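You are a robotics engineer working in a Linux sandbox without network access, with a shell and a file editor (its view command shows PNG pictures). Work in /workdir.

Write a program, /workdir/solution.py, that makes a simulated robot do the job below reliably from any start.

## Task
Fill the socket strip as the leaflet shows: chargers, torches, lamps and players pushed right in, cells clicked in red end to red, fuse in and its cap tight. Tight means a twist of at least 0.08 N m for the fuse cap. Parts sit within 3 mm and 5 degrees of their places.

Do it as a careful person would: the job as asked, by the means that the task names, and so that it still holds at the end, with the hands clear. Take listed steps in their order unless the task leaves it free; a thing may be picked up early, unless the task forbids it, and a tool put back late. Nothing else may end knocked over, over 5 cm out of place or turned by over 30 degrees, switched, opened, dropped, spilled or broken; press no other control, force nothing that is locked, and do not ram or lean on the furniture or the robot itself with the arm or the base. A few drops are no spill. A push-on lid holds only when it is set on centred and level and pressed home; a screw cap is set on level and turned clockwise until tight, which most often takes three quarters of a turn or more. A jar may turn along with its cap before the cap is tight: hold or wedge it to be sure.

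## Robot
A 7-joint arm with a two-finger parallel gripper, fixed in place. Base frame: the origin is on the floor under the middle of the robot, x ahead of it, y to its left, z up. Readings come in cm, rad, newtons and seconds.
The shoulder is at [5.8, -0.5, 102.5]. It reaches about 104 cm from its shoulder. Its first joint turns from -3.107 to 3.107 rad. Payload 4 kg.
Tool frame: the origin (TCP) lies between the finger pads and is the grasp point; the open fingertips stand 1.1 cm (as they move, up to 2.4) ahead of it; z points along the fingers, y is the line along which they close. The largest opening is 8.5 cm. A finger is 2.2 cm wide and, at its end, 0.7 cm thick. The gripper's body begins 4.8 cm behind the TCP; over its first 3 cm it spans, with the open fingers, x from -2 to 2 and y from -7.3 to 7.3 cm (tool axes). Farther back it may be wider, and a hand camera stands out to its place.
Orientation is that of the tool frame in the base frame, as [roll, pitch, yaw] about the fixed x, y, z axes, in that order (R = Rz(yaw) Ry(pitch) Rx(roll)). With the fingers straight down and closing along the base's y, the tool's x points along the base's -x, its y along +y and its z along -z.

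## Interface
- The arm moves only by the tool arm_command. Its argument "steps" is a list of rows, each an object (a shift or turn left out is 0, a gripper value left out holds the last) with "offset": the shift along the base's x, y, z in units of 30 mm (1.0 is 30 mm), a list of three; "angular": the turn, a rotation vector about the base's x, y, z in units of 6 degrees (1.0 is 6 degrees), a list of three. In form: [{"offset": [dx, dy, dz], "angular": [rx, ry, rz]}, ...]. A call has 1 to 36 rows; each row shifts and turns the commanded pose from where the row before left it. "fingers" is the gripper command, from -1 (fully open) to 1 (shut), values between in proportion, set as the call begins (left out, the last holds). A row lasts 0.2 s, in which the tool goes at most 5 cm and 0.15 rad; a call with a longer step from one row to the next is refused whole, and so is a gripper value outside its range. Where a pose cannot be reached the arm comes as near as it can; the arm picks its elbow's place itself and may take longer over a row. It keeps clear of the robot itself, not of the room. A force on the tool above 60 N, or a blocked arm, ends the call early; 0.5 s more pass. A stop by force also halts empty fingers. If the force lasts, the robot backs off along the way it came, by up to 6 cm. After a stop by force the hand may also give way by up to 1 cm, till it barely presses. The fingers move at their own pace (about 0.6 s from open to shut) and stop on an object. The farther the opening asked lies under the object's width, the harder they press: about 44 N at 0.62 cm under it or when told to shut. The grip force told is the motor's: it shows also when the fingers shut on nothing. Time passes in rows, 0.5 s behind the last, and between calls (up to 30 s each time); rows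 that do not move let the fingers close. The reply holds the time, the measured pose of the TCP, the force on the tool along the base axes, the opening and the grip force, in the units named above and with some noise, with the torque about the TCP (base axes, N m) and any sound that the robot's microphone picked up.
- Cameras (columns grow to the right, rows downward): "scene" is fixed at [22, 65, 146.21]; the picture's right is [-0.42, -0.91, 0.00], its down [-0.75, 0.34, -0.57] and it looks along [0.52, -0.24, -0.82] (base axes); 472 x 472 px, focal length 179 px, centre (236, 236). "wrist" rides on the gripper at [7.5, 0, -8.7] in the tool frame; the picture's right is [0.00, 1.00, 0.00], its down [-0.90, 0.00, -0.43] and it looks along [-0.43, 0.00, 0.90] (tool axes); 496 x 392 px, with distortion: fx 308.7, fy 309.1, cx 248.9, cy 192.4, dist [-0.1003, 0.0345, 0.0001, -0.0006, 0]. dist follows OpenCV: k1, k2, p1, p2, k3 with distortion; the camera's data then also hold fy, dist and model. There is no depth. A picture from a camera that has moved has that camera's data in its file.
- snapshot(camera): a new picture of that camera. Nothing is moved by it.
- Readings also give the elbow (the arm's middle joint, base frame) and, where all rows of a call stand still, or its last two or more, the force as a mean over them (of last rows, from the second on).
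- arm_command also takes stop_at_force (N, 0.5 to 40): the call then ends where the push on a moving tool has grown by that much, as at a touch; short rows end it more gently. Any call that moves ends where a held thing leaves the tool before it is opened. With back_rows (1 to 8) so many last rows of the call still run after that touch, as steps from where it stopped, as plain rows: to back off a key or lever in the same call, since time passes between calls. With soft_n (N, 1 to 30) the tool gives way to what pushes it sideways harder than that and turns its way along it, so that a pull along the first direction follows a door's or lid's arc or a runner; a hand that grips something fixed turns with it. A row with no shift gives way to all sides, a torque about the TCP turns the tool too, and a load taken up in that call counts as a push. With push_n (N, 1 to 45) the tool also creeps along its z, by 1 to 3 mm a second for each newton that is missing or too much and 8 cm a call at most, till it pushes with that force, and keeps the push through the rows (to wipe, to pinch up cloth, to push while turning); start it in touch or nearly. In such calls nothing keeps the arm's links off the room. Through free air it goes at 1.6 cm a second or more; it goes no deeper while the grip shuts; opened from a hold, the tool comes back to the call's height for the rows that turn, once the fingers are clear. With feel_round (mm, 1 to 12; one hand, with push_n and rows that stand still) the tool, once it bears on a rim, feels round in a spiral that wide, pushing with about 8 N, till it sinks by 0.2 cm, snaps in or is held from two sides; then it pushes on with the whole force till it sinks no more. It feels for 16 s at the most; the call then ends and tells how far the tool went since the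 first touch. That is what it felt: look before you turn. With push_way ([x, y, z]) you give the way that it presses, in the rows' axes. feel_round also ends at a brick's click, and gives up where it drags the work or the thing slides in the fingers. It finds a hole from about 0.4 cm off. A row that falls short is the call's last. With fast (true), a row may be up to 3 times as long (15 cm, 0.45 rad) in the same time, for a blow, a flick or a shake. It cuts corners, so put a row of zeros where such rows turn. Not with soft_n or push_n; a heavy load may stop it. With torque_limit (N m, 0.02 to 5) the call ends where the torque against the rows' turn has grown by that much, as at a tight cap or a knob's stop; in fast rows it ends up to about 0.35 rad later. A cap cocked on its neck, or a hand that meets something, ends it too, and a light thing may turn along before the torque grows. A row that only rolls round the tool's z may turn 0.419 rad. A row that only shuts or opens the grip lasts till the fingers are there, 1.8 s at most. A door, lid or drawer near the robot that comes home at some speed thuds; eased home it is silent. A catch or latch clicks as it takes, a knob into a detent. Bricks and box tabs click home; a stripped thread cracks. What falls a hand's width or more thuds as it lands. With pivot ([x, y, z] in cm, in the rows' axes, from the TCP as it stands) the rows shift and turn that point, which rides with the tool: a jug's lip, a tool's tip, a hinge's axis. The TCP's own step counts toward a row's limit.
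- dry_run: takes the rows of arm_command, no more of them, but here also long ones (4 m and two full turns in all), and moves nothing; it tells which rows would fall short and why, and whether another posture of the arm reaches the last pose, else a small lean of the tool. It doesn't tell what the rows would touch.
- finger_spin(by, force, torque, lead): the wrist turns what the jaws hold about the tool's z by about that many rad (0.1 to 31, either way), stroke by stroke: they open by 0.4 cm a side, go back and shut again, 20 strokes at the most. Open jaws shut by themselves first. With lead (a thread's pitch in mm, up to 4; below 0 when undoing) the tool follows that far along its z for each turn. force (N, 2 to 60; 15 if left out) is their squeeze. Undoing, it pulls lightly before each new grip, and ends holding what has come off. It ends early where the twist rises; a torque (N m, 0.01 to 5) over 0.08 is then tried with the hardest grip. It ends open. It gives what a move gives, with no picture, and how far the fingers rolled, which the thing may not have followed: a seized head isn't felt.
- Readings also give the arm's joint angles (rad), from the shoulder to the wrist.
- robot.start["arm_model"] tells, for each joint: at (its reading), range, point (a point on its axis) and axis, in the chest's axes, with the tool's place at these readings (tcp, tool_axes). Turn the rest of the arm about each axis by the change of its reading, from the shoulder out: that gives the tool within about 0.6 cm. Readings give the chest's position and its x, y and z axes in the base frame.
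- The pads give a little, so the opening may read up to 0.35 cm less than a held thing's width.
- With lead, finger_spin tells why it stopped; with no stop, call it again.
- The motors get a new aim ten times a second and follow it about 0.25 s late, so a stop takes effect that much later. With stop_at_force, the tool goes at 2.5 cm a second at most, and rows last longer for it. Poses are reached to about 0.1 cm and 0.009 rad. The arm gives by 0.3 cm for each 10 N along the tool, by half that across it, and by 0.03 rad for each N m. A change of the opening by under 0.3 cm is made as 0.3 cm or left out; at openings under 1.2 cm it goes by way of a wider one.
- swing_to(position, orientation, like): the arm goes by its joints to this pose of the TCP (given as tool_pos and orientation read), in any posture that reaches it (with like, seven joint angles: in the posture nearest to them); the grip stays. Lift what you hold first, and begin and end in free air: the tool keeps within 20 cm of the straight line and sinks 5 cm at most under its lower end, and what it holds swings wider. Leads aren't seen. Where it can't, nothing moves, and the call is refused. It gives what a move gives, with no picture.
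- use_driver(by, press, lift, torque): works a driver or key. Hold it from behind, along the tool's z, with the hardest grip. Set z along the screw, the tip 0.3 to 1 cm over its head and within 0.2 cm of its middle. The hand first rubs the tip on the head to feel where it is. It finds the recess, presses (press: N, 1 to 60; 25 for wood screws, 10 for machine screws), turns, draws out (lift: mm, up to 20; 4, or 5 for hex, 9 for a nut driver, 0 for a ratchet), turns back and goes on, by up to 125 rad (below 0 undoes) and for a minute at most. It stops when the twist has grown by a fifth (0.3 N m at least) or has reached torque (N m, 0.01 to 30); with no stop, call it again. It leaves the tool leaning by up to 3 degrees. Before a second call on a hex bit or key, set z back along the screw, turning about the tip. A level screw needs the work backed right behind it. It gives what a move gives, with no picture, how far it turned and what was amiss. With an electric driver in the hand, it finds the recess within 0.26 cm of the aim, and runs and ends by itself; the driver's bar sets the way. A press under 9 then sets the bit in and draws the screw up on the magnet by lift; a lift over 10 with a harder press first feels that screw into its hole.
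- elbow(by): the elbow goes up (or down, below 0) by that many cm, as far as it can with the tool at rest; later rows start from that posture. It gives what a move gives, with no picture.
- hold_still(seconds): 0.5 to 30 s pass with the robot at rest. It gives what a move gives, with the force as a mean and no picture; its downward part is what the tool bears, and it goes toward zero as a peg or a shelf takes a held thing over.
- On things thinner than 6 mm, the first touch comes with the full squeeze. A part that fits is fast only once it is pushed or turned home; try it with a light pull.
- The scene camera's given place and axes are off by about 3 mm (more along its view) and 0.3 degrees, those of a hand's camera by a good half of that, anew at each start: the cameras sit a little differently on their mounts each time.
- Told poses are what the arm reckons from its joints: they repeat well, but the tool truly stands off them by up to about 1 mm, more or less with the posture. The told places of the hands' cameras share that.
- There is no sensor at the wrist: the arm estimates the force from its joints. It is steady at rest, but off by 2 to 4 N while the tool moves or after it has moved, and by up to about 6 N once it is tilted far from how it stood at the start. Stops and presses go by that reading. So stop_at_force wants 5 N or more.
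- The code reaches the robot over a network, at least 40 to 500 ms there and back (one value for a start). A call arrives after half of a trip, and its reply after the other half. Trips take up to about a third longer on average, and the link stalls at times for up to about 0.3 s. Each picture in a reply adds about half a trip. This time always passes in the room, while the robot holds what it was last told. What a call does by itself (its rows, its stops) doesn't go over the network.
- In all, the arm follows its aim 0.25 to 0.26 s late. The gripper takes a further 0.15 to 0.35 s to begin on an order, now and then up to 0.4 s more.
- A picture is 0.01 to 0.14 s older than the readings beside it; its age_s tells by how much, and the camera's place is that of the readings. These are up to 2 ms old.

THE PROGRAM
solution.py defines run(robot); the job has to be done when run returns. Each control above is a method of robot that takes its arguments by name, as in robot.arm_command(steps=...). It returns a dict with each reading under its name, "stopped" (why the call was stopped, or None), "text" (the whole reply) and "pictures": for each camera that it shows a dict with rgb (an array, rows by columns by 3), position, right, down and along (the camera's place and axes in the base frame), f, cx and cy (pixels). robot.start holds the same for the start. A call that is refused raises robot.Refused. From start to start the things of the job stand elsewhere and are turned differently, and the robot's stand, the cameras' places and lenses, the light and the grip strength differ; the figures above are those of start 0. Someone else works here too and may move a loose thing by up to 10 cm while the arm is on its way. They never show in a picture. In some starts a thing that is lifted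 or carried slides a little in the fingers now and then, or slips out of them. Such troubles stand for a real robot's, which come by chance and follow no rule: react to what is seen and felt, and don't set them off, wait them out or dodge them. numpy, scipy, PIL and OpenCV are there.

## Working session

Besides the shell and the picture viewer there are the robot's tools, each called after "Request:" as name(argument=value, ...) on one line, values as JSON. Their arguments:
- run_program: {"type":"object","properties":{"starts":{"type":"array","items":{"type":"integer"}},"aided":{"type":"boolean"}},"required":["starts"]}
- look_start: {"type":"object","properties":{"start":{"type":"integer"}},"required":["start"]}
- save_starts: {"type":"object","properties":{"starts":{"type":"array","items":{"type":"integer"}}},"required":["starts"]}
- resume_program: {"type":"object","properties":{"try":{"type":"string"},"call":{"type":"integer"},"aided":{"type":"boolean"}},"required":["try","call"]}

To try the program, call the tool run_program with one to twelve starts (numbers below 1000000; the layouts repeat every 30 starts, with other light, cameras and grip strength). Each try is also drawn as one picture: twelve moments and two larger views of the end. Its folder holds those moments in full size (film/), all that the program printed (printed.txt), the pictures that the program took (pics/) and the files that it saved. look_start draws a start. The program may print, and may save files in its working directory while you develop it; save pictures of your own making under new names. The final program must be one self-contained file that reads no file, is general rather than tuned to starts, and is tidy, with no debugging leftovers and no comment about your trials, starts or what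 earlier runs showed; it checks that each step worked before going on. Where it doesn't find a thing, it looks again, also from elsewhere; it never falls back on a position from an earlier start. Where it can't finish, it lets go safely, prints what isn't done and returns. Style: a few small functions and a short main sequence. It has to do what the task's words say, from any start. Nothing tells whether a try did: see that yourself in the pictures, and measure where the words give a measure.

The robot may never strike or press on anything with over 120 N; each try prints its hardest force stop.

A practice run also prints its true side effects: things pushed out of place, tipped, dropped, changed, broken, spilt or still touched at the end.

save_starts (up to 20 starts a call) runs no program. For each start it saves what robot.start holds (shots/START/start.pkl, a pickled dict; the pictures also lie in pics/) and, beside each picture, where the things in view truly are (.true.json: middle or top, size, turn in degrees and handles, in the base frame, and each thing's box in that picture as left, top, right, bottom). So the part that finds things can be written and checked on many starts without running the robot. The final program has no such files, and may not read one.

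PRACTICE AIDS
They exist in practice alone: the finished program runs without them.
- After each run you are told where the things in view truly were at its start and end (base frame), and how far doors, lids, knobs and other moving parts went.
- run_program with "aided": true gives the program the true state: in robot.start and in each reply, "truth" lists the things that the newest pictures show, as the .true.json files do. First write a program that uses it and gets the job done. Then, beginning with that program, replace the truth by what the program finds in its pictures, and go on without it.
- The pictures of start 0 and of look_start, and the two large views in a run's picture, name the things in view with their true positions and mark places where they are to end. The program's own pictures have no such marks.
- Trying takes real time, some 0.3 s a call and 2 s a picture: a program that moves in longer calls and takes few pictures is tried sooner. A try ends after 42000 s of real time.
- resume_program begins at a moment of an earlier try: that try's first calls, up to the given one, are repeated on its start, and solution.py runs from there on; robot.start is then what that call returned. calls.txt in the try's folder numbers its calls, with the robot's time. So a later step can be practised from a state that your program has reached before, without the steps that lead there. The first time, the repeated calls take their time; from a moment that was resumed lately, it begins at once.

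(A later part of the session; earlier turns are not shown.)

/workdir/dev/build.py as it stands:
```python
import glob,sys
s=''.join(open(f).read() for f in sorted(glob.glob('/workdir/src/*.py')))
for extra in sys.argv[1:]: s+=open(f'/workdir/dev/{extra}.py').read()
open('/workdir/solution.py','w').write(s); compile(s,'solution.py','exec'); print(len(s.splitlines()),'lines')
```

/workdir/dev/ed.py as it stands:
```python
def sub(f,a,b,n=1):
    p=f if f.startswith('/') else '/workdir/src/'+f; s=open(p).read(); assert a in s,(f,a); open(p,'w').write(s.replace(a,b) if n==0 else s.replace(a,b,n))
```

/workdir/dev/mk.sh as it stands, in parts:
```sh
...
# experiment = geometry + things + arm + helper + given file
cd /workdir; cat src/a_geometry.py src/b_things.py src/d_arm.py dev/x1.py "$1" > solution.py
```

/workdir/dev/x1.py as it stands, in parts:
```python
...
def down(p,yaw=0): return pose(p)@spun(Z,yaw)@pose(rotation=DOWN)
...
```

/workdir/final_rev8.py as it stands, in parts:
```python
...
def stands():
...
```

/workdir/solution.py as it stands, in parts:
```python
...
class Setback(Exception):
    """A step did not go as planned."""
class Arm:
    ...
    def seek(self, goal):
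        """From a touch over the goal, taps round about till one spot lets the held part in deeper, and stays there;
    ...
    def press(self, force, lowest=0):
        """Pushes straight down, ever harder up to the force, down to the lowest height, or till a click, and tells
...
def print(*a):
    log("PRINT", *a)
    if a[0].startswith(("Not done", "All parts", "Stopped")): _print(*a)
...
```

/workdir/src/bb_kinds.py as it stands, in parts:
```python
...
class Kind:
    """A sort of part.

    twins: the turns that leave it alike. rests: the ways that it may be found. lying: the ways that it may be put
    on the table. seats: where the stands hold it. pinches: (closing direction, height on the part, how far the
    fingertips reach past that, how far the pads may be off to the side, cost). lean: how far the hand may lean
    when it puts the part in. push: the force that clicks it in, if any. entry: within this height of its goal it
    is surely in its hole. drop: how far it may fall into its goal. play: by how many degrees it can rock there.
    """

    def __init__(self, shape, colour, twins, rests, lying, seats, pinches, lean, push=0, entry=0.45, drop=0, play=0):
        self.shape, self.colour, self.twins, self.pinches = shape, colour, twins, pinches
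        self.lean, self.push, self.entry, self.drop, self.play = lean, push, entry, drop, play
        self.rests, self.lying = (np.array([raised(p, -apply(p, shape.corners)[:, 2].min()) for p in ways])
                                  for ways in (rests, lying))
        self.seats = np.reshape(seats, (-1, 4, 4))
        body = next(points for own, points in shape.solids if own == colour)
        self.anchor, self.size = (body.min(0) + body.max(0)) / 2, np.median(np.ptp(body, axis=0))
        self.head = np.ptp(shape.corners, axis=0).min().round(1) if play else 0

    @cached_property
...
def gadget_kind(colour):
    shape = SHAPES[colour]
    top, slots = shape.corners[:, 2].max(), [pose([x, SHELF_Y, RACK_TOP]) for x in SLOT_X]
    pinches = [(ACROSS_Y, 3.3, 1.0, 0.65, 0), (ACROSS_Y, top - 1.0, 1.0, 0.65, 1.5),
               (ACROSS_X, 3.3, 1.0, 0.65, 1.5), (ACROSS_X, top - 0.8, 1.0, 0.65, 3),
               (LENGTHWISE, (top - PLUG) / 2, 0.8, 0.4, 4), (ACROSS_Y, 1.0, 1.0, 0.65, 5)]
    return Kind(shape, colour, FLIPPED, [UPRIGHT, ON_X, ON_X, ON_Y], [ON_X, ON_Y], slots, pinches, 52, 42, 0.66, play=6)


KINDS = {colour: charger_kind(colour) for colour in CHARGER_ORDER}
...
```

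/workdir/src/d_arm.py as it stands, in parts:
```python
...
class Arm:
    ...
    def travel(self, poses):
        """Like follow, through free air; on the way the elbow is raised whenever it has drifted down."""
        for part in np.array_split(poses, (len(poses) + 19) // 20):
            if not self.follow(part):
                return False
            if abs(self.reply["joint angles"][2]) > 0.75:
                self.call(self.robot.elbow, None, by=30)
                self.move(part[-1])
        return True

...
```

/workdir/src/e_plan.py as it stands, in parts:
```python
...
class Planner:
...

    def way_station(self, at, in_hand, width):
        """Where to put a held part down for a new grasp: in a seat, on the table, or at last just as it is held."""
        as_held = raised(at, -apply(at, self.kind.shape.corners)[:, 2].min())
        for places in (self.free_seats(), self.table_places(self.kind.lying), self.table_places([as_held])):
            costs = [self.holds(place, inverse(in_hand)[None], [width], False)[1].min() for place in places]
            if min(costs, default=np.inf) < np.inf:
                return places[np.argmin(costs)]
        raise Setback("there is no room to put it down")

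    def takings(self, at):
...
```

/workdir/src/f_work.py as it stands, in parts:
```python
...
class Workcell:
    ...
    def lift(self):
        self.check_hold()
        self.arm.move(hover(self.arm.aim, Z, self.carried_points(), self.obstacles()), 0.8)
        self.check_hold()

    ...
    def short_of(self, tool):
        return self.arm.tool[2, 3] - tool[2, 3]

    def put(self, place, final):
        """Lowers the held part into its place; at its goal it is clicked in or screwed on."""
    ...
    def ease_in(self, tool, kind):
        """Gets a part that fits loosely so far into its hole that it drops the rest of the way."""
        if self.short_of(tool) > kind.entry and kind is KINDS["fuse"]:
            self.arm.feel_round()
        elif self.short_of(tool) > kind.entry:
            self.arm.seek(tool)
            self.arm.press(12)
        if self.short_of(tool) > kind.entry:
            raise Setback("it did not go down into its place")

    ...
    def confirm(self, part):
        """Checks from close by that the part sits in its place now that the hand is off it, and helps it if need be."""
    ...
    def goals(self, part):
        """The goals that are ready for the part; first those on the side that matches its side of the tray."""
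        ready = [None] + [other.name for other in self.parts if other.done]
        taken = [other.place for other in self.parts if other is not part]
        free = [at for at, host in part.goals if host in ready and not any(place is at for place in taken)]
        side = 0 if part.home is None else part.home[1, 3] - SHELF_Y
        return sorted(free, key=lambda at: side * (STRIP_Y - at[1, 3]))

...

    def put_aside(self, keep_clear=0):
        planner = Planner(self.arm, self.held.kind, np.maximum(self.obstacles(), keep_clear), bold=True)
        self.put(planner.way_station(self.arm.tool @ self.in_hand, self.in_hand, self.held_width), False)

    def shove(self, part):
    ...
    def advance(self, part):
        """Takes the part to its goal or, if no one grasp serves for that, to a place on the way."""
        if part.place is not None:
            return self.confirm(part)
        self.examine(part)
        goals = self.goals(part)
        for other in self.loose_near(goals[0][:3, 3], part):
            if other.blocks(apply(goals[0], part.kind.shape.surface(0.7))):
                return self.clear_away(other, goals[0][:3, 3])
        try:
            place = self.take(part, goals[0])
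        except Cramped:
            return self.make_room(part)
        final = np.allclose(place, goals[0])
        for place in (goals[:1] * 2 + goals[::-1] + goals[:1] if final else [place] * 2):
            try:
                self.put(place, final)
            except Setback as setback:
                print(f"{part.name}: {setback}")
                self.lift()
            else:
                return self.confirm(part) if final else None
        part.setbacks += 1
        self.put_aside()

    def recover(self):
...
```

```bash
cd /workdir; cat > /tmp/e11.py <<'EOF'
exec(open('/workdir/dev/ed.py').read())
sub('d_arm.py','''        """Like follow, through free air; on the way the elbow is raised whenever it has drifted down."""
        for part in np.array_split(poses, (len(poses) + 19) // 20):
''','''        """Like follow, through free air. The elbow is raised whenever it has drifted down, sooner toward the wall."""
        for part in np.array_split(poses, (len(poses) + 11) // 12):
''')
sub('d_arm.py','if abs(self.reply["joint angles"][2]) > 0.75:','if not -0.75 < self.reply["joint angles"][2] < 0.55:')
sub('bb_kinds.py','''        self.head = np.ptp(shape.corners, axis=0).min().round(1) if play else 0
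''','')
sub('bb_kinds.py','''by how many degrees it can rock there.
''','''by how many degrees it can rock there.
    head: how thick it is where the fingers have to pass it as it stands.
''')
sub('bb_kinds.py','''pinches, lean, push=0, entry=0.45, drop=0, play=0):
''','''pinches, lean,
                 push=0, entry=0.45, drop=0, play=0, head=0):
''')
sub('bb_kinds.py','''        self.lean, self.push, self.entry, self.drop, self.play = lean, push, entry, drop, play
''','''        self.lean, self.push, self.entry, self.drop, self.play, self.head = lean, push, entry, drop, play, head
''')
sub('bb_kinds.py','''slots, pinches, 52, 42, 0.66, play=6)
''','''slots, pinches, 52, 42, 0.66,
                play=6, head=np.ptp(shape.corners[:, 0]).round(1))
''')
EOF
python /tmp/e11.py; awk 'length>120{print FILENAME": "FNR": "length}' src/*.py; head -30 dev/vset.py; (time python dev/ptest.py "torch" "range(30)" "(0,)") 2>&1 | tail -12 | cut -c1-200
```

```text
# offline vision test on the finds of earlier debug runs.  vset.py close|survey NAMEREGEX [runs]
exec(open('/workdir/dev/lib.py').read())
import re
from multiprocessing import Pool
def tr(m,name,mid=None):
    key="rechargeable" if name.startswith("cell") else "fuse cap" if name=="fuse cap" else name.split()[0]
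    T=[t for t in m['truth'] or [] if (t['name']=='fuse' if name=='fuse' else t['name'].startswith(key))]
    if not T: return None
    t=min(T,key=lambda t:0 if mid is None else np.linalg.norm(apply(inverse(m['bench']),t['centre'])-mid))
    c=apply(inverse(m['bench']),t['centre']); return c,t['tilt'],t['yaw']
def cases(run):
    out=[]; survey=False; last=None
    for l in open(f'/workdir/runs/{run}/log.txt'):
        g=re.search(r'  find (.*?) (\d\.\d\d) .*views \[(\d+), (\d+)\]',l)
        if '== SURVEY' in l: survey=True; last=None
        if g:
            b=int(g[4])
            if survey and last is not None and b!=last: survey=False
            last=b; out.append((run,g[1],list(range(b-7,b+1)) if survey else [b-1,b]))
        elif '== FIT' in l: survey=False
    return out
MS={}
@lru_cache(maxsize=20)
def V(run,n): return view_of(run,n,MS[run])
def setup(case):
    run,name,ns=case; M=MS.setdefault(run,None) or MS.__setitem__(run,meta(run)) or MS[run]
    P=parts_of(M[min(ns[-1]+1,len(M)-1)]); old=parts_of(M[ns[-1]])[name]; g=ground_of(P,name); return M[ns[-1]],P[name],old,g,[V(run,n) for n in ns]
def one(case):
    m,part,old,ground,views=setup(case); k=part.kind; mid=k.shape.middle
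    likely=[s for s in k.seats if ground[map_cells(apply(s,mid))]<apply(s,mid)[2]]
22a red: l32/s0 w2.0>G | yellow: l25/s0 w2.1>seat l10/s0 w2.1>G
23a yellow: l5/s5 w6.9>tab(-33,3) l50/s0 w2.0>G
24a yellow: l5/s0 w2.0>tab(32,4) l50/s0 w2.0>G
25a red: l0/s0 w2.0>tab(30,3) l40/s0 w2.0>G | yellow: l5/s0 w2.0>tab(-37,-6) l40/s0 w2.0>seat l10/s0 w2.1>G
26a red: l5/s5 w6.9>tab(32,4) l40/s0 w2.0>G | yellow: l0/s0 w2.0>tab(-37,-6) l40/s0 w2.0>seat l10/s0 w2.1>G
27a red: l5/s5 w6.9>tab(31,11) l40/s0 w2.0>G | yellow: l5/s5 w6.9>tab(32,4) l50/s0 w2.0>G
28a red: l35/s0 w2.1>seat l10/s0 w2.1>G | yellow: l5/s5 w6.9>tab(-36,0) l40/s0 w2.0>seat l10/s0 w2.1>G
29a red: l35/s0 w2.0>G | yellow: l5/s5 w6.9>tab(35,1) l40/s0 w2.0>seat l10/s0 w2.1>G

real	0m50.282s
user	1m35.623s
sys	0m0.629s
```

```bash
cd /workdir; awk '$1>=1215 && $1<=1510' runs/040_start123/log.txt | grep -v -E "in_view|glimpse" | awk '/tap /{n++; z=z" "$(NF-2); next} {if(n){print "      taps",n; n=0; z=""} print}' | cut -c1-170 | head -24
```

```text
1215       press 15.91/5 15.77/10 15.34/11 end 15.34/2 snap
1222       #646 elbow z 16.86 F [3.0, -1.2, -0.9] Tz 0.29 w 8.53  {'out of reach, approached as far as the arm can': 'row 1'}
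1229   find orange lamp 0.78 at [20.9   9.54 10.7 ] tilt 1 views [136, 137]
1229   confirmed orange lamp at [20.84  9.5  10.75] tilt 0
1229 == FIT yellow torch #650 view 137
1239   find yellow torch 0.78 at [-16.3  -14.35   1.02] tilt 89 views [138, 139]
1239   plan [-12.4  -14.74   2.98] lean 49 slant 0 yaw -7 w 2.1 askew 0 -> [-28.61  -8.5    1.6    0.     0.     0.  ] 1.6s
1255       lower True off [ 0.01 -0.07 -0.05] 0.2 F 2.0 J [ 0.57  0.96  0.18  1.94 -1.24  1.07 -0.25]
1258   hold 0.44 best 0.44 at -0.1  w 2.08 at [-16.21 -14.34   2.95] tilt 89 view 141
1267   hold 0.45 best 0.46 at 0.4  w 2.08 at [-28.65  -8.56   6.61] tilt 0 view 142
1267   put [-28.61 -10.43   8.09] lean 40 slant 0 yaw 90
1271       lower False off [0.01 0.08 0.87] 0.6 F -0.7 J [ 1.95  0.74  0.56  2.14 -0.65 -0.21 -0.15]
      taps 33
1374       press 8.95/3 8.93/7 8.93/11 8.92/14 end 9.59/-4 
1374 PRINT yellow torch: it did not go down into its place
1378   hold 0.43 best 0.44 at 0.3  w 2.08 at [-28.62  -8.53   8.27] tilt 0 view 143
1378   put [-28.61 -10.43   8.09] lean 40 slant 0 yaw 90
1384       lower False off [0.03 0.03 0.85] 0.3 F -1.0 J [ 1.71  0.68  0.22  2.13 -1.13 -0.38  0.4 ]
      taps 21
1449       press 8.87/8 8.86/13 end 9.28/-3 
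1449 PRINT yellow torch: it did not go down into its place
1452   hold 0.44 best 0.45 at 0.3  w 2.08 at [-28.65  -8.55   7.99] tilt 0 view 144
1452   put [-28.61 -10.43   8.09] lean 40 slant 0 yaw 90
1457       lower False off [-0.03  0.04  0.78] 0.3 F -0.8 J [ 1.72  0.68  0.24  2.12 -1.11 -0.37  0.38]
```

```bash
cd /workdir; cat > /tmp/e12.py <<'EOF'
exec(open('/workdir/dev/ed.py').read())
sub('f_work.py','''        elif self.short_of(tool) > kind.entry:
            self.arm.seek(tool)
            self.arm.press(12)
''','''        elif self.short_of(tool) > kind.entry and self.arm.seek(tool):
            self.arm.press(12)
''')
sub('f_work.py','''        self.put(planner.way_station(self.arm.tool @ self.in_hand, self.in_hand, self.held_width), False)
''','''        if not self.put_any(planner.way_stations(self.arm.tool @ self.in_hand, self.in_hand, self.held_width), False):
            raise Setback("there is no room to put it down")
''')
sub('f_work.py','''    def put_aside(self, keep_clear=0):
''','''    def put_any(self, places, final):
        """Tries the places in turn; tells whether the held part is in one of them."""
        part = self.held
        for place in places:
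            try:
                self.put(place, final)
                return True
            except Setback as setback:
                print(f"{part.name}: {setback}")
                self.lift()
        return False

    def put_aside(self, keep_clear=0):
''')
sub('f_work.py','''        for place in (goals[:1] * 2 + goals[::-1] + goals[:1] if final else [place] * 2):
            try:
                self.put(place, final)
            except Setback as setback:
                print(f"{part.name}: {setback}")
                self.lift()
            else:
                return self.confirm(part) if final else None
        part.setbacks += 1
        self.put_aside()
''','''        if not self.put_any(goals[:1] * 2 + goals[::-1] if final else [place] * 2, final):
            part.setbacks += 1
            self.put_aside()
        elif final:
            self.confirm(part)
''')
sub('e_plan.py','''    def way_station(self, at, in_hand, width):
        """Where to put a held part down for a new grasp: in a seat, on the table, or at last just as it is held."""
''','''    def way_stations(self, at, in_hand, width):
        """Where to put a held part down for a new grasp: in a seat, on the table, and at last just as it is held."""
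''')
sub('e_plan.py','''                return places[np.argmin(costs)]
        raise Setback("there is no room to put it down")
''','''                yield places[np.argmin(costs)]
''')
EOF
python /tmp/e12.py; awk 'length>120{print FILENAME": "FNR": "length}' src/*.py; grep -n "way_station" dev/*.py | head; python dev/build.py debug; python -m pyflakes solution.py 2>/dev/null | head
```

```text
1907 lines
```

Request:
run_program(starts=[125,128,129,130,131,132,133,134,135,136])

```text
start 125: the program ran to its end; ended at 1684 s after 877 calls; force stops 0; side effects: none; picture: runs/043_start125/film.png
truly, at the start (base frame, cm): fuse middle [59.4, 7.8, 75.1], turned -45.0 degrees; black usb charger middle [48.2, 31.0, 76.7], turned -45.0 degrees; red usb torch middle [29.5, 32.4, 73.8], turned -42.0 degrees; green usb lamp middle [21.9, 45.3, 77.7], turned -45.0 degrees; teal cell charger middle [65.5, 16.6, 76.9], turned 45.0 degrees; rechargeable cell middle [50.4, 20.0, 74.9], turned -45.0 degrees; rechargeable cell middle [47.2, 16.8, 74.9], turned 135.0 degrees; white usb charger middle [24.6, 50.8, 75.6], turned -163.0 degrees; blue usb player middle [36.1, 31.1, 76.9], turned -45.0 degrees; yellow usb torch middle [20.2, 40.2, 74.5], turned -135.0 degrees; purple cell charger middle [40.8, 38.4, 76.9], turned -45.0 degrees; rechargeable cell middle [56.3, 13.9, 74.9], turned 135.0 degrees; rechargeable cell middle [53.3, 10.9, 74.9], turned -45.0 degrees; grey usb charger middle [55.6, 23.6, 76.7], turned -45.0 degrees; pink usb player middle [39.6, 27.6, 76.9], turned -45.0 degrees; orange usb lamp middle [29.0, 38.2, 77.7], turned -45.0 degrees
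truly, at the end (base frame, cm): black usb charger middle [45.5, 47.2, 77.7], turned -45.0 degrees; red usb torch middle [44.5, 48.2, 83.2], turned -45.0 degrees; green usb lamp middle [46.4, 46.2, 83.8], turned -45.0 degrees; teal cell charger middle [51.2, 41.5, 77.9], turned -45.0 degrees; rechargeable cell middle [52.3, 42.5, 80.6], turned -45.0 degrees; rechargeable cell middle [61.7, 28.8, 80.6], turned -45.0 degrees; white usb charger middle [57.1, 35.6, 77.7], turned -45.0 degrees; blue usb player middle [56.1, 36.6, 83.0], turned -45.0 degrees; yellow usb torch middle [58.1, 34.6, 83.2], turned -45.0 degrees; purple cell charger middle [62.8, 29.9, 78.0], turned -45.0 degrees; rechargeable cell middle [63.8, 30.9, 80.6], turned -45.0 degrees; rechargeable cell middle [50.1, 40.4, 80.6], turned -45.0 degrees; grey usb charger middle [68.7, 24.0, 77.7], turned -45.0 degrees; pink usb player middle [67.7, 25.0, 83.0], turned -45.0 degrees; orange usb lamp middle [69.6, 23.1, 83.8], turned 135.0 degrees; fuse cap middle [39.1, 53.5, 78.1], turned -103.0 degrees
All parts are in.

start 128: the program ran to its end; ended at 1640 s after 769 calls; force stops 0; side effects: none; picture: runs/043_start128/film.png
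truly, at the start (base frame, cm): black usb charger middle [48.2, 31.0, 76.7], turned -45.0 degrees; red usb torch middle [33.6, 38.9, 73.8], turned 126.0 degrees; green usb lamp middle [21.9, 45.3, 77.7], turned -45.0 degrees; teal cell charger middle [62.9, 16.4, 76.9], turned -45.0 degrees; rechargeable cell middle [50.4, 20.0, 74.9], turned -45.0 degrees; rechargeable cell middle [47.2, 16.8, 74.9], turned 135.0 degrees; white usb charger middle [33.5, 45.7, 76.7], turned -45.0 degrees; blue usb player middle [36.1, 31.1, 76.9], turned -45.0 degrees; yellow usb torch middle [25.4, 41.7, 77.1], turned -45.0 degrees; purple cell charger middle [40.8, 38.4, 76.9], turned -45.0 degrees; rechargeable cell middle [56.3, 13.9, 74.9], turned 135.0 degrees; rechargeable cell middle [52.1, 12.0, 74.9], turned -45.0 degrees; grey usb charger middle [55.6, 23.6, 76.7], turned -45.0 degrees; pink usb player middle [39.6, 27.6, 76.9], turned -45.0 degrees; orange usb lamp middle [29.0, 38.2, 77.7], turned -45.0 degrees; fuse cap middle [58.2, 0.8, 74.3], turned -44.0 degrees
truly, at the end (base frame, cm): black usb charger middle [45.5, 47.2, 77.7], turned -45.0 degrees; red usb torch middle [44.4, 48.1, 83.2], turned -45.0 degrees; green usb lamp middle [46.5, 46.2, 83.8], turned -45.0 degrees; teal cell charger middle [51.2, 41.5, 77.9], turned -45.0 degrees; rechargeable cell middle [52.3, 42.5, 80.5], turned -45.0 degrees; rechargeable cell middle [50.2, 40.4, 80.6], turned -44.0 degrees; white usb charger middle [57.1, 35.6, 77.7], turned -45.0 degrees; blue usb player middle [56.1, 36.6, 83.0], turned -45.0 degrees; yellow usb torch middle [58.0, 34.6, 83.2], turned 136.0 degrees; purple cell charger middle [62.8, 29.9, 77.9], turned -45.0 degrees; rechargeable cell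 middle [63.9, 30.9, 80.5], turned -45.0 degrees; rechargeable cell middle [61.8, 28.8, 80.5], turned -45.0 degrees; grey usb charger middle [68.7, 24.0, 77.7], turned -45.0 degrees; pink usb player middle [67.7, 25.0, 83.0], turned -45.0 degrees; orange usb lamp middle [69.6, 23.1, 83.8], turned 135.0 degrees; fuse cap middle [39.1, 53.5, 78.1], turned -82.0 degrees
All parts are in.

start 129: the program ran to its end; ended at 1648 s after 819 calls; force stops 0; side effects: none; picture: runs/043_start129/film.png
truly, at the start (base frame, cm): fuse middle [55.9, 18.4, 75.1], turned -45.0 degrees; black usb charger middle [44.7, 41.6, 76.7], turned -45.0 degrees; red usb torch middle [29.0, 45.3, 77.1], turned -45.0 degrees; green usb lamp middle [18.4, 55.9, 77.7], turned -45.0 degrees; teal cell charger middle [59.3, 26.9, 76.9], turned -45.0 degrees; rechargeable cell middle [46.9, 30.6, 74.9], turned -45.0 degrees; rechargeable cell middle [43.6, 27.4, 74.9], turned 135.0 degrees; white usb charger middle [30.0, 56.3, 76.7], turned -45.0 degrees; blue usb player middle [32.5, 41.7, 76.9], turned -45.0 degrees; yellow usb torch middle [23.4, 56.2, 73.8], turned 125.0 degrees; purple cell charger middle [37.3, 49.0, 76.9], turned -45.0 degrees; rechargeable cell middle [52.8, 24.5, 74.9], turned 135.0 degrees; rechargeable cell middle [49.8, 21.5, 74.9], turned -45.0 degrees; grey usb charger middle [52.0, 34.2, 76.7], turned -45.0 degrees; pink usb player middle [36.1, 38.2, 76.9], turned -45.0 degrees; orange usb lamp middle [25.5, 48.8, 77.7], turned -45.0 degrees
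truly, at the end (base frame, cm): black usb charger middle [41.9, 57.8, 77.7], turned -45.0 degrees; red usb torch middle [41.0, 58.8, 83.2], turned -46.0 degrees; green usb lamp middle [42.9, 56.8, 83.8], turned -45.0 degrees; teal cell charger middle [47.7, 52.1, 77.9], turned -45.0 degrees; rechargeable cell middle [60.4, 41.5, 80.5], turned -45.0 degrees; rechargeable cell middle [58.2, 39.4, 80.5], turned -45.0 degrees; white usb charger middle [53.5, 46.2, 77.7], turned -45.0 degrees; blue usb player middle [52.6, 47.2, 83.0], turned -46.0 degrees; yellow usb torch middle [54.5, 45.2, 83.2], turned -45.0 degrees; purple cell charger middle [59.3, 40.5, 77.9], turned -45.0 degrees; rechargeable cell middle [48.7, 53.1, 80.5], turned -45.0 degrees; rechargeable cell middle [46.6, 51.0, 80.5], turned -45.0 degrees; grey usb charger middle [65.1, 34.6, 77.7], turned -45.0 degrees; pink usb player middle [64.2, 35.6, 83.0], turned -45.0 degrees; orange usb lamp middle [66.2, 33.5, 83.8], turned -45.0 degrees; fuse cap middle [35.6, 64.1, 78.1], turned -64.0 degrees
All parts are in.

start 130: the program ran to its end; ended at 2045 s after 1087 calls; force stops 0; side effects: none; picture: runs/043_start130/film.png
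truly, at the start (base frame, cm): fuse middle [62.9, 18.4, 75.1], turned -45.0 degrees; black usb charger middle [50.9, 45.2, 76.7], turned -127.0 degrees; red usb torch middle [29.3, 42.0, 73.6], turned -139.0 degrees; green usb lamp middle [25.4, 55.9, 77.7], turned -45.0 degrees; teal cell charger middle [66.4, 27.0, 76.9], turned -45.0 degrees; rechargeable cell middle [53.9, 30.6, 74.9], turned -45.0 degrees; rechargeable cell middle [51.5, 26.7, 74.9], turned 133.0 degrees; white usb charger middle [37.0, 56.3, 76.7], turned -45.0 degrees; blue usb player middle [39.6, 41.7, 76.9], turned -45.0 degrees; purple cell charger middle [44.3, 49.0, 76.9], turned -45.0 degrees; rechargeable cell middle [59.4, 25.1, 74.9], turned 134.0 degrees; rechargeable cell middle [56.8, 21.5, 74.9], turned -45.0 degrees; grey usb charger middle [59.1, 34.2, 76.7], turned -45.0 degrees; pink usb player middle [43.1, 38.2, 76.9], turned -45.0 degrees; orange usb lamp middle [32.5, 48.8, 77.7], turned -45.0 degrees; fuse cap middle [61.1, 11.9, 74.1], turned 14.0 degrees
truly, at the end (base frame, cm): black usb charger middle [49.0, 57.8, 77.7], turned -45.0 degrees; red usb torch middle [48.1, 58.8, 83.2], turned 136.0 degrees; green usb lamp middle [50.1, 56.9, 83.8], turned -45.0 degrees; teal cell charger middle [54.7, 52.1, 77.9], turned -45.0 degrees; rechargeable cell middle [53.8, 30.5, 74.9], turned 42.0 degrees; rechargeable cell middle [65.3, 39.4, 80.6], turned -45.0 degrees; white usb charger middle [60.6, 46.2, 77.7], turned -45.0 degrees; blue usb player middle [59.6, 47.3, 83.0], turned -45.0 degrees; yellow usb torch middle [61.6, 45.3, 83.3], turned 135.0 degrees; purple cell charger middle [66.3, 40.5, 77.9], turned -45.0 degrees; rechargeable cell middle [55.8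, 53.1, 80.5], turned -45.0 degrees; rechargeable cell middle [53.7, 51.0, 80.5], turned -45.0 degrees; grey usb charger middle [72.2, 34.6, 77.7], turned -45.0 degrees; pink usb player middle [71.2, 35.6, 83.0], turned -45.0 degrees; orange usb lamp middle [73.3, 33.7, 83.8], turned -45.0 degrees; fuse cap middle [42.6, 64.2, 78.1], turned 77.0 degrees
Not done: cell 1.

start 131: the program ran to its end; ended at 1231 s after 672 calls; force stops 0; side effects: none; picture: runs/043_start131/film.png
truly, at the start (base frame, cm): black usb charger middle [41.2, 38.0, 76.7], turned -45.0 degrees; red usb torch middle [24.1, 36.0, 73.8], turned -70.0 degrees; green usb lamp middle [14.8, 52.3, 77.7], turned -45.0 degrees; teal cell charger middle [55.8, 23.4, 76.9], turned -45.0 degrees; rechargeable cell middle [43.3, 27.1, 74.9], turned -45.0 degrees; rechargeable cell middle [40.1, 23.9, 74.9], turned 135.0 degrees; white usb charger middle [27.5, 54.3, 76.7], turned -120.0 degrees; blue usb player middle [29.0, 38.2, 76.9], turned -45.0 degrees; yellow usb torch middle [12.4, 45.7, 73.8], turned -135.0 degrees; purple cell charger middle [33.7, 45.5, 76.9], turned -45.0 degrees; rechargeable cell middle [49.3, 20.9, 74.9], turned 135.0 degrees; rechargeable cell middle [46.2, 17.9, 74.9], turned -45.0 degrees; grey usb charger middle [48.5, 30.7, 76.7], turned -45.0 degrees; pink usb player middle [32.5, 34.6, 76.9], turned -45.0 degrees; orange usb lamp middle [21.9, 45.3, 77.7], turned -45.0 degrees; fuse cap middle [70.0, 18.5, 74.1], turned -63.0 degrees
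truly, at the end (base frame, cm): black usb charger middle [38.4, 54.2, 77.7], turned -45.0 degrees; red usb torch middle [37.4, 55.3, 83.2], turned -45.0 degrees; green usb lamp middle [39.4, 53.3, 83.8], turned -45.0 degrees; teal cell charger middle [44.1, 48.5, 77.9], turned -45.0 degrees; rechargeable cell middle [56.8, 38.0, 80.5], turned -45.0 degrees; rechargeable cell middle [54.7, 35.9, 80.5], turned -45.0 degrees; white usb charger middle [50.0, 42.6, 77.7], turned -45.0 degrees; blue usb player middle [49.0, 43.6, 83.0], turned -45.0 degrees; yellow usb torch middle [50.9, 41.7, 83.2], turned -44.0 degrees; purple cell charger middle [55.7, 36.9, 77.9], turned -45.0 degrees; rechargeable cell middle [45.2, 49.6, 80.6], turned -45.0 degrees; rechargeable cell middle [43.1, 47.5, 80.6], turned -45.0 degrees; grey usb charger middle [61.6, 31.0, 77.7], turned -45.0 degrees; pink usb player middle [60.6, 32.1, 83.0], turned -45.0 degrees; orange usb lamp middle [62.6, 30.0, 83.8], turned 135.0 degrees; fuse cap middle [32.0, 60.6, 78.1], turned 31.0 degrees
All parts are in.

start 132: the program ran to its end; ended at 1487 s after 820 calls; force stops 1, the hardest at 60 N; side effects: none; picture: runs/043_start132/film.png
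truly, at the start (base frame, cm): black usb charger middle [57.4, 36.1, 76.7], turned 142.0 degrees; red usb torch middle [39.6, 41.7, 77.1], turned -45.0 degrees; green usb lamp middle [29.0, 52.3, 77.7], turned -45.0 degrees; teal cell charger middle [80.6, 18.9, 75.6], turned 157.0 degrees; rechargeable cell middle [57.5, 27.1, 74.9], turned -45.0 degrees; rechargeable cell middle [54.2, 23.9, 74.9], turned 135.0 degrees; white usb charger middle [40.6, 52.8, 76.7], turned -45.0 degrees; blue usb player middle [43.1, 38.2, 76.9], turned -45.0 degrees; yellow usb torch middle [28.0, 45.6, 73.8], turned -80.0 degrees; purple cell charger middle [47.9, 45.5, 76.9], turned -45.0 degrees; rechargeable cell middle [63.3, 21.0, 74.9], turned 135.0 degrees; rechargeable cell middle [60.4, 18.0, 74.9], turned -45.0 degrees; grey usb charger middle [62.6, 30.7, 76.7], turned -45.0 degrees; pink usb player middle [46.7, 34.7, 76.9], turned -45.0 degrees; orange usb lamp middle [36.0, 45.3, 77.7], turned -45.0 degrees; fuse cap middle [69.2, 4.2, 74.1], turned 115.0 degrees
truly, at the end (base frame, cm): black usb charger middle [52.5, 54.3, 77.7], turned -45.0 degrees; red usb torch middle [51.5, 55.2, 83.2], turned -44.0 degrees; green usb lamp middle [53.5, 53.3, 83.8], turned -45.0 degrees; teal cell charger middle [58.2, 48.5, 77.9], turned -45.0 degrees; rechargeable cell middle [59.3, 49.6, 80.5], turned -45.0 degrees; rechargeable cell middle [57.2, 47.5, 80.5], turned -45.0 degrees; white usb charger middle [64.1, 42.7, 77.7], turned -45.0 degrees; blue usb player middle [63.2, 43.7, 83.0], turned -45.0 degrees; yellow usb torch middle [65.1, 41.7, 83.2], turned -45.0 degrees; purple cell charger middle [69.9, 37.0, 77.9], turned -45.0 degrees; rechargeable cell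 middle [70.9, 38.0, 80.5], turned -45.0 degrees; rechargeable cell middle [68.8, 35.9, 80.6], turned -45.0 degrees; grey usb charger middle [75.7, 31.1, 77.7], turned -45.0 degrees; pink usb player middle [74.7, 32.1, 83.0], turned -45.0 degrees; orange usb lamp middle [76.8, 30.1, 83.8], turned -45.0 degrees; fuse cap middle [46.1, 60.6, 78.1], turned -137.0 degrees
All parts are in.

start 133: the program ran to its end; ended at 1779 s after 865 calls; force stops 0; side effects: none; picture: runs/043_start133/film.png
truly, at the start (base frame, cm): black usb charger middle [44.7, 27.5, 76.7], turned -45.0 degrees; red usb torch middle [23.0, 29.0, 73.8], turned 144.0 degrees; green usb lamp middle [18.4, 41.7, 77.7], turned -45.0 degrees; teal cell charger middle [62.6, 11.9, 76.9], turned 163.0 degrees; rechargeable cell middle [46.9, 16.5, 74.9], turned -45.0 degrees; rechargeable cell middle [43.6, 13.3, 74.9], turned 135.0 degrees; white usb charger middle [31.8, 40.7, 76.7], turned 18.0 degrees; blue usb player middle [32.5, 27.6, 76.9], turned -45.0 degrees; yellow usb torch middle [19.2, 35.3, 73.8], turned -47.0 degrees; purple cell charger middle [37.3, 34.9, 76.9], turned -45.0 degrees; rechargeable cell middle [52.7, 10.4, 74.9], turned 135.0 degrees; rechargeable cell middle [49.8, 7.4, 74.9], turned -45.0 degrees; grey usb charger middle [52.0, 20.1, 76.7], turned -45.0 degrees; pink usb player middle [36.1, 24.1, 76.9], turned -45.0 degrees; orange usb lamp middle [25.4, 34.7, 77.7], turned -45.0 degrees; fuse cap middle [55.7, -2.6, 74.6], turned -147.0 degrees
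truly, at the end (base frame, cm): black usb charger middle [41.9, 43.6, 77.7], turned -45.0 degrees; red usb torch middle [40.9, 44.7, 83.2], turned -45.0 degrees; green usb lamp middle [42.9, 42.7, 83.8], turned -45.0 degrees; teal cell charger middle [47.6, 37.9, 77.9], turned -45.0 degrees; rechargeable cell middle [60.4, 27.5, 80.5], turned -45.0 degrees; rechargeable cell middle [46.6, 36.9, 80.5], turned -45.0 degrees; white usb charger middle [53.5, 32.1, 77.7], turned -45.0 degrees; blue usb player middle [52.5, 33.1, 83.0], turned -45.0 degrees; yellow usb torch middle [54.5, 31.1, 83.2], turned -45.0 degrees; purple cell charger middle [59.3, 26.4, 77.9], turned -45.0 degrees; rechargeable cell middle [48.7, 39.0, 80.5], turned -45.0 degrees; rechargeable cell middle [58.2, 25.3, 80.6], turned -45.0 degrees; grey usb charger middle [65.1, 20.5, 77.7], turned -45.0 degrees; pink usb player middle [64.1, 21.5, 83.0], turned -45.0 degrees; orange usb lamp middle [66.1, 19.5, 83.8], turned 135.0 degrees; fuse cap middle [35.5, 50.0, 78.1], turned -94.0 degrees
All parts are in.

start 134: the program ran to its end; ended at 1571 s after 762 calls; force stops 0; side effects: none; picture: runs/043_start134/film.png
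truly, at the start (base frame, cm): fuse middle [59.4, 14.9, 75.1], turned -45.0 degrees; black usb charger middle [48.2, 38.1, 76.7], turned -45.0 degrees; red usb torch middle [30.8, 36.8, 73.8], turned 137.0 degrees; green usb lamp middle [21.9, 52.3, 77.7], turned -45.0 degrees; teal cell charger middle [62.9, 23.4, 76.9], turned -45.0 degrees; rechargeable cell middle [50.4, 27.1, 74.9], turned -45.0 degrees; rechargeable cell middle [47.2, 23.9, 74.9], turned 135.0 degrees; white usb charger middle [33.5, 52.8, 76.7], turned -45.0 degrees; blue usb player middle [36.0, 38.2, 76.9], turned -45.0 degrees; yellow usb torch middle [20.9, 44.7, 73.8], turned -135.0 degrees; purple cell charger middle [40.8, 45.5, 76.9], turned -45.0 degrees; rechargeable cell middle [56.3, 21.0, 74.9], turned 135.0 degrees; rechargeable cell middle [53.3, 18.0, 74.9], turned -45.0 degrees; grey usb charger middle [55.6, 30.7, 76.7], turned -45.0 degrees; pink usb player middle [39.6, 34.7, 76.9], turned -45.0 degrees; orange usb lamp middle [29.0, 45.3, 77.7], turned -45.0 degrees
truly, at the end (base frame, cm): black usb charger middle [45.4, 54.3, 77.7], turned -45.0 degrees; red usb torch middle [44.4, 55.3, 83.2], turned 135.0 degrees; green usb lamp middle [46.4, 53.3, 83.8], turned -45.0 degrees; teal cell charger middle [51.2, 48.5, 77.9], turned -45.0 degrees; rechargeable cell middle [63.8, 38.0, 80.5], turned -45.0 degrees; rechargeable cell middle [50.1, 47.5, 80.5], turned -45.0 degrees; white usb charger middle [57.0, 42.7, 77.7], turned -45.0 degrees; blue usb player middle [56.1, 43.7, 83.0], turned -45.0 degrees; yellow usb torch middle [58.1, 41.7, 83.2], turned 135.0 degrees; purple cell charger middle [62.8, 36.9, 77.9], turned -45.0 degrees; rechargeable cell middle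 [52.2, 49.6, 80.5], turned -45.0 degrees; rechargeable cell middle [61.7, 35.9, 80.5], turned -45.0 degrees; grey usb charger middle [68.7, 31.1, 77.7], turned -45.0 degrees; pink usb player middle [67.7, 32.1, 83.0], turned -45.0 degrees; orange usb lamp middle [69.7, 30.0, 83.8], turned 135.0 degrees; fuse cap middle [39.1, 60.6, 78.1], turned -19.0 degrees
All parts are in.

start 135: the program ran to its end; ended at 1376 s after 798 calls; force stops 0; side effects: none; picture: runs/043_start135/film.png
truly, at the start (base frame, cm): black usb charger middle [44.7, 27.5, 76.7], turned -45.0 degrees; red usb torch middle [30.8, 35.4, 73.8], turned 134.0 degrees; green usb lamp middle [18.4, 41.7, 77.7], turned -45.0 degrees; teal cell charger middle [59.3, 12.8, 76.9], turned -45.0 degrees; rechargeable cell middle [46.9, 16.5, 74.9], turned -45.0 degrees; rechargeable cell middle [43.6, 13.3, 74.9], turned 135.0 degrees; white usb charger middle [31.5, 46.0, 76.7], turned 43.0 degrees; blue usb player middle [32.5, 27.6, 76.9], turned -45.0 degrees; yellow usb torch middle [17.5, 35.1, 73.8], turned -62.0 degrees; purple cell charger middle [37.3, 34.9, 76.9], turned -45.0 degrees; rechargeable cell middle [52.7, 10.4, 74.9], turned 135.0 degrees; rechargeable cell middle [49.8, 7.4, 74.9], turned -45.0 degrees; grey usb charger middle [52.0, 20.1, 76.7], turned -45.0 degrees; pink usb player middle [36.1, 24.1, 76.9], turned -45.0 degrees; orange usb lamp middle [25.4, 34.7, 77.7], turned -45.0 degrees; fuse cap middle [58.7, -4.7, 74.5], turned 112.0 degrees
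truly, at the end (base frame, cm): black usb charger middle [41.9, 43.6, 77.7], turned -45.0 degrees; red usb torch middle [40.9, 44.6, 83.2], turned -44.0 degrees; green usb lamp middle [43.0, 42.6, 83.8], turned -45.0 degrees; teal cell charger middle [47.6, 37.9, 77.9], turned -45.0 degrees; rechargeable cell middle [60.3, 27.4, 80.5], turned -45.0 degrees; rechargeable cell middle [46.6, 36.9, 80.5], turned -45.0 degrees; white usb charger middle [53.5, 32.1, 77.7], turned -45.0 degrees; blue usb player middle [52.5, 33.1, 83.0], turned -45.0 degrees; yellow usb torch middle [54.5, 31.1, 83.2], turned -44.0 degrees; purple cell charger middle [59.3, 26.3, 77.9], turned -45.0 degrees; rechargeable cell middle [48.7, 39.0, 80.5], turned -45.0 degrees; rechargeable cell middle [58.2, 25.3, 80.5], turned -45.0 degrees; grey usb charger middle [65.1, 20.5, 77.7], turned -45.0 degrees; pink usb player middle [64.1, 21.5, 83.0], turned -45.0 degrees; orange usb lamp middle [66.1, 19.6, 83.8], turned 135.0 degrees; fuse cap middle [35.5, 50.0, 78.1], turned 124.0 degrees
All parts are in.

start 136: the program ran to its end; ended at 1980 s after 1049 calls; force stops 0; side effects: none; picture: runs/043_start136/film.png
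truly, at the start (base frame, cm): black usb charger middle [45.0, -45.3, 76.6], turned 22.0 degrees; red usb torch middle [40.1, -27.6, 73.8], turned -135.0 degrees; green usb lamp middle [55.9, -18.4, 77.7], turned -135.0 degrees; teal cell charger middle [24.6, -61.4, 76.9], turned 167.0 degrees; rechargeable cell middle [30.6, -46.9, 74.9], turned -135.0 degrees; rechargeable cell middle [26.0, -45.0, 74.9], turned 46.0 degrees; white usb charger middle [56.3, -30.0, 76.7], turned -135.0 degrees; blue usb player middle [41.7, -32.5, 76.9], turned -135.0 degrees; yellow usb torch middle [55.4, -24.5, 73.8], turned 39.0 degrees; purple cell charger middle [49.0, -37.3, 76.9], turned -135.0 degrees; rechargeable cell middle [24.5, -52.8, 74.9], turned 45.0 degrees; rechargeable cell middle [21.5, -49.8, 74.9], turned -135.0 degrees; grey usb charger middle [34.2, -52.0, 76.7], turned -135.0 degrees; pink usb player middle [38.2, -36.1, 76.9], turned -135.0 degrees; orange usb lamp middle [48.8, -25.5, 77.7], turned -135.0 degrees; fuse cap middle [11.0, -59.9, 74.5], turned -124.0 degrees
truly, at the end (base frame, cm): black usb charger middle [57.8, -41.9, 77.7], turned -135.0 degrees; red usb torch middle [58.8, -41.0, 83.2], turned -135.0 degrees; green usb lamp middle [56.8, -42.9, 83.8], turned -135.0 degrees; teal cell charger middle [52.0, -47.7, 77.9], turned -135.0 degrees; rechargeable cell middle [41.5, -60.3, 80.5], turned -135.0 degrees; rechargeable cell middle [39.4, -58.2, 80.6], turned -135.0 degrees; white usb charger middle [46.2, -53.5, 77.7], turned -135.0 degrees; blue usb player middle [47.2, -52.6, 83.0], turned -135.0 degrees; yellow usb torch middle [45.2, -54.5, 83.2], turned 45.0 degrees; purple cell charger middle [40.4, -59.3, 77.9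], turned -135.0 degrees; rechargeable cell middle [53.1, -48.7, 80.5], turned -135.0 degrees; rechargeable cell middle [51.0, -46.6, 80.5], turned -135.0 degrees; grey usb charger middle [34.6, -65.1, 77.7], turned -135.0 degrees; pink usb player middle [35.6, -64.2, 83.0], turned -135.0 degrees; orange usb lamp middle [33.6, -66.2, 83.8], turned -135.0 degrees; fuse cap middle [64.1, -35.6, 78.1], turned 14.0 degrees
All parts are in.
```

```bash
cd /workdir; for s in 125 128 129 130 131 132 133 134 135 136; do echo "== $s"; grep -E "PRINT|CLEAR|SHOVE|PRESS HOME|MAKE|leant" runs/043_start$s/log.txt | grep -v -E "All parts|HOME fuse False|slipped out" | sed 's/  */ /g' | cut -c1-100 | head -24; done; grep -h -A2 "PRESS HOME fuse" runs/043*/log.txt | grep -E "lower" | awk '{print $3,$5,$6,$7,$8}' | tr '\n' ';'
```

```text
== 125
 873 PRINT cell 3: it left the fingers
1260 PRESS HOME red torch True [0. 0. 0.12 0. 4. 0. ]
1348 PRESS HOME green lamp True [0. 0. 0.12 0. 4. 0. ]
== 128
1318 PRESS HOME green lamp True [0. 0. 0. 0. 4. 0.]
== 129
 795 PRINT cell 3: it left the fingers
 930 PRINT cell 3: it left the fingers
1445 PRINT yellow torch: it left the fingers
== 130
 666 PRINT cell 1: it left the fingers
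 795 PRINT cell 3: it left the fingers
 866 PRINT cell 4: it left the fingers
 933 PRINT cell 1: it left the fingers
1092 MAKE ROOM
1092 SHOVE [ 6.88 -4.22 4.27] lean 10 slant 0 yaw 90 by [ 2.12 -2.12 0. ] 3.5s
1126 MAKE ROOM
1126 SHOVE [ 6.51 -6.94 4.25] lean 14 slant 10 yaw 88 by [3. 0. 0.] 1.9s
1156 MAKE ROOM
1156 SHOVE [12.52 -9.85 4.22] lean 10 slant 0 yaw 90 by [-2.12 2.12 0. ] 2.6s
1186 MAKE ROOM
1186 SHOVE [11.96 -6.3 4.36] lean 14 slant -10 yaw 47 by [-3. 0. 0.] 3.2s
1217 MAKE ROOM
1217 SHOVE [ 6.25 -4.27 4.28] lean 10 slant 0 yaw 90 by [ 2.12 -2.12 0. ] 3.2s
1249 MAKE ROOM
1249 SHOVE [ 6.59 -6.2 4.43] lean 22 slant 10 yaw 131 by [3. 0. 0.] 2.2s
1276 MAKE ROOM
1276 SHOVE [12.8 -4.41 4.27] lean 10 slant 0 yaw 90 by [-2.12 -2.12 0. ] 2.5s
1304 MAKE ROOM
1304 SHOVE [12.66 -9.76 4.27] lean 14 slant -10 yaw 47 by [-2.12 2.12 0. ] 2.2s
1334 MAKE ROOM
1334 SHOVE [11.46 -3.67 4.28] lean 10 slant 0 yaw 90 by [-2.12 -2.12 0. ] 2.3s
1366 MAKE ROOM
1366 SHOVE [11.49 -9.07 4.28] lean 20 slant 0 yaw 90 by [-2.12 2.12 0. ] 2.4s
== 131
== 132
 138 PRINT fuse: it did not go down into its place
 928 PRINT cell 4: the fingers closed to 0.0 cm, not 1.4 cm
1422 PRESS HOME blue player True [ 0. 0. 0. 2. -4. -0.07]
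== 133
 441 PRINT teal charger: it left the fingers
 560 CLEAR AWAY teal charger [11.17 9.5 4. ]
 904 PRINT cell 2: it left the fingers
1385 PRESS HOME green lamp True [0. 0. 0. 0. 4. 0.]
1564 PRESS HOME orange lamp True [0. 0. 0. 0. 4. 0.]
== 134
== 135
== 136
 380 CLEAR AWAY black charger [-5.23 9.5 4. ]
 447 PRINT black charger: it has slid too far to be carried
 693 PRINT grey charger: it left the fingers
 924 MAKE ROOM
 924 SHOVE [24.84 3.66 7.32] lean 22 slant -10 yaw 4 by [-3. 0. 0.] 1.6s
 965 MAKE ROOM
 965 SHOVE [12.51 4.02 7.02] lean 10 slant 10 yaw 90 by [11. 0. 0.] 1.1s
False [-0.01 0.05 1.08] 0.0;False [0.02 0.04 1.09] 0.5;False [-0.09 0.02 0.95] 0.3;False [0.04 0.05 0.91] 0.2;False [0. 0.05 1.11] 0.2;False [-0.01 0.04 1.02] 0.5;False [-0.05 0.09 1.08] 0.1;False [0.02 0.09 1.02] 0.3;False [-0.06 0.05 1.09] 0.3;False [-0.02 0.08 0.96] 0.4;
```

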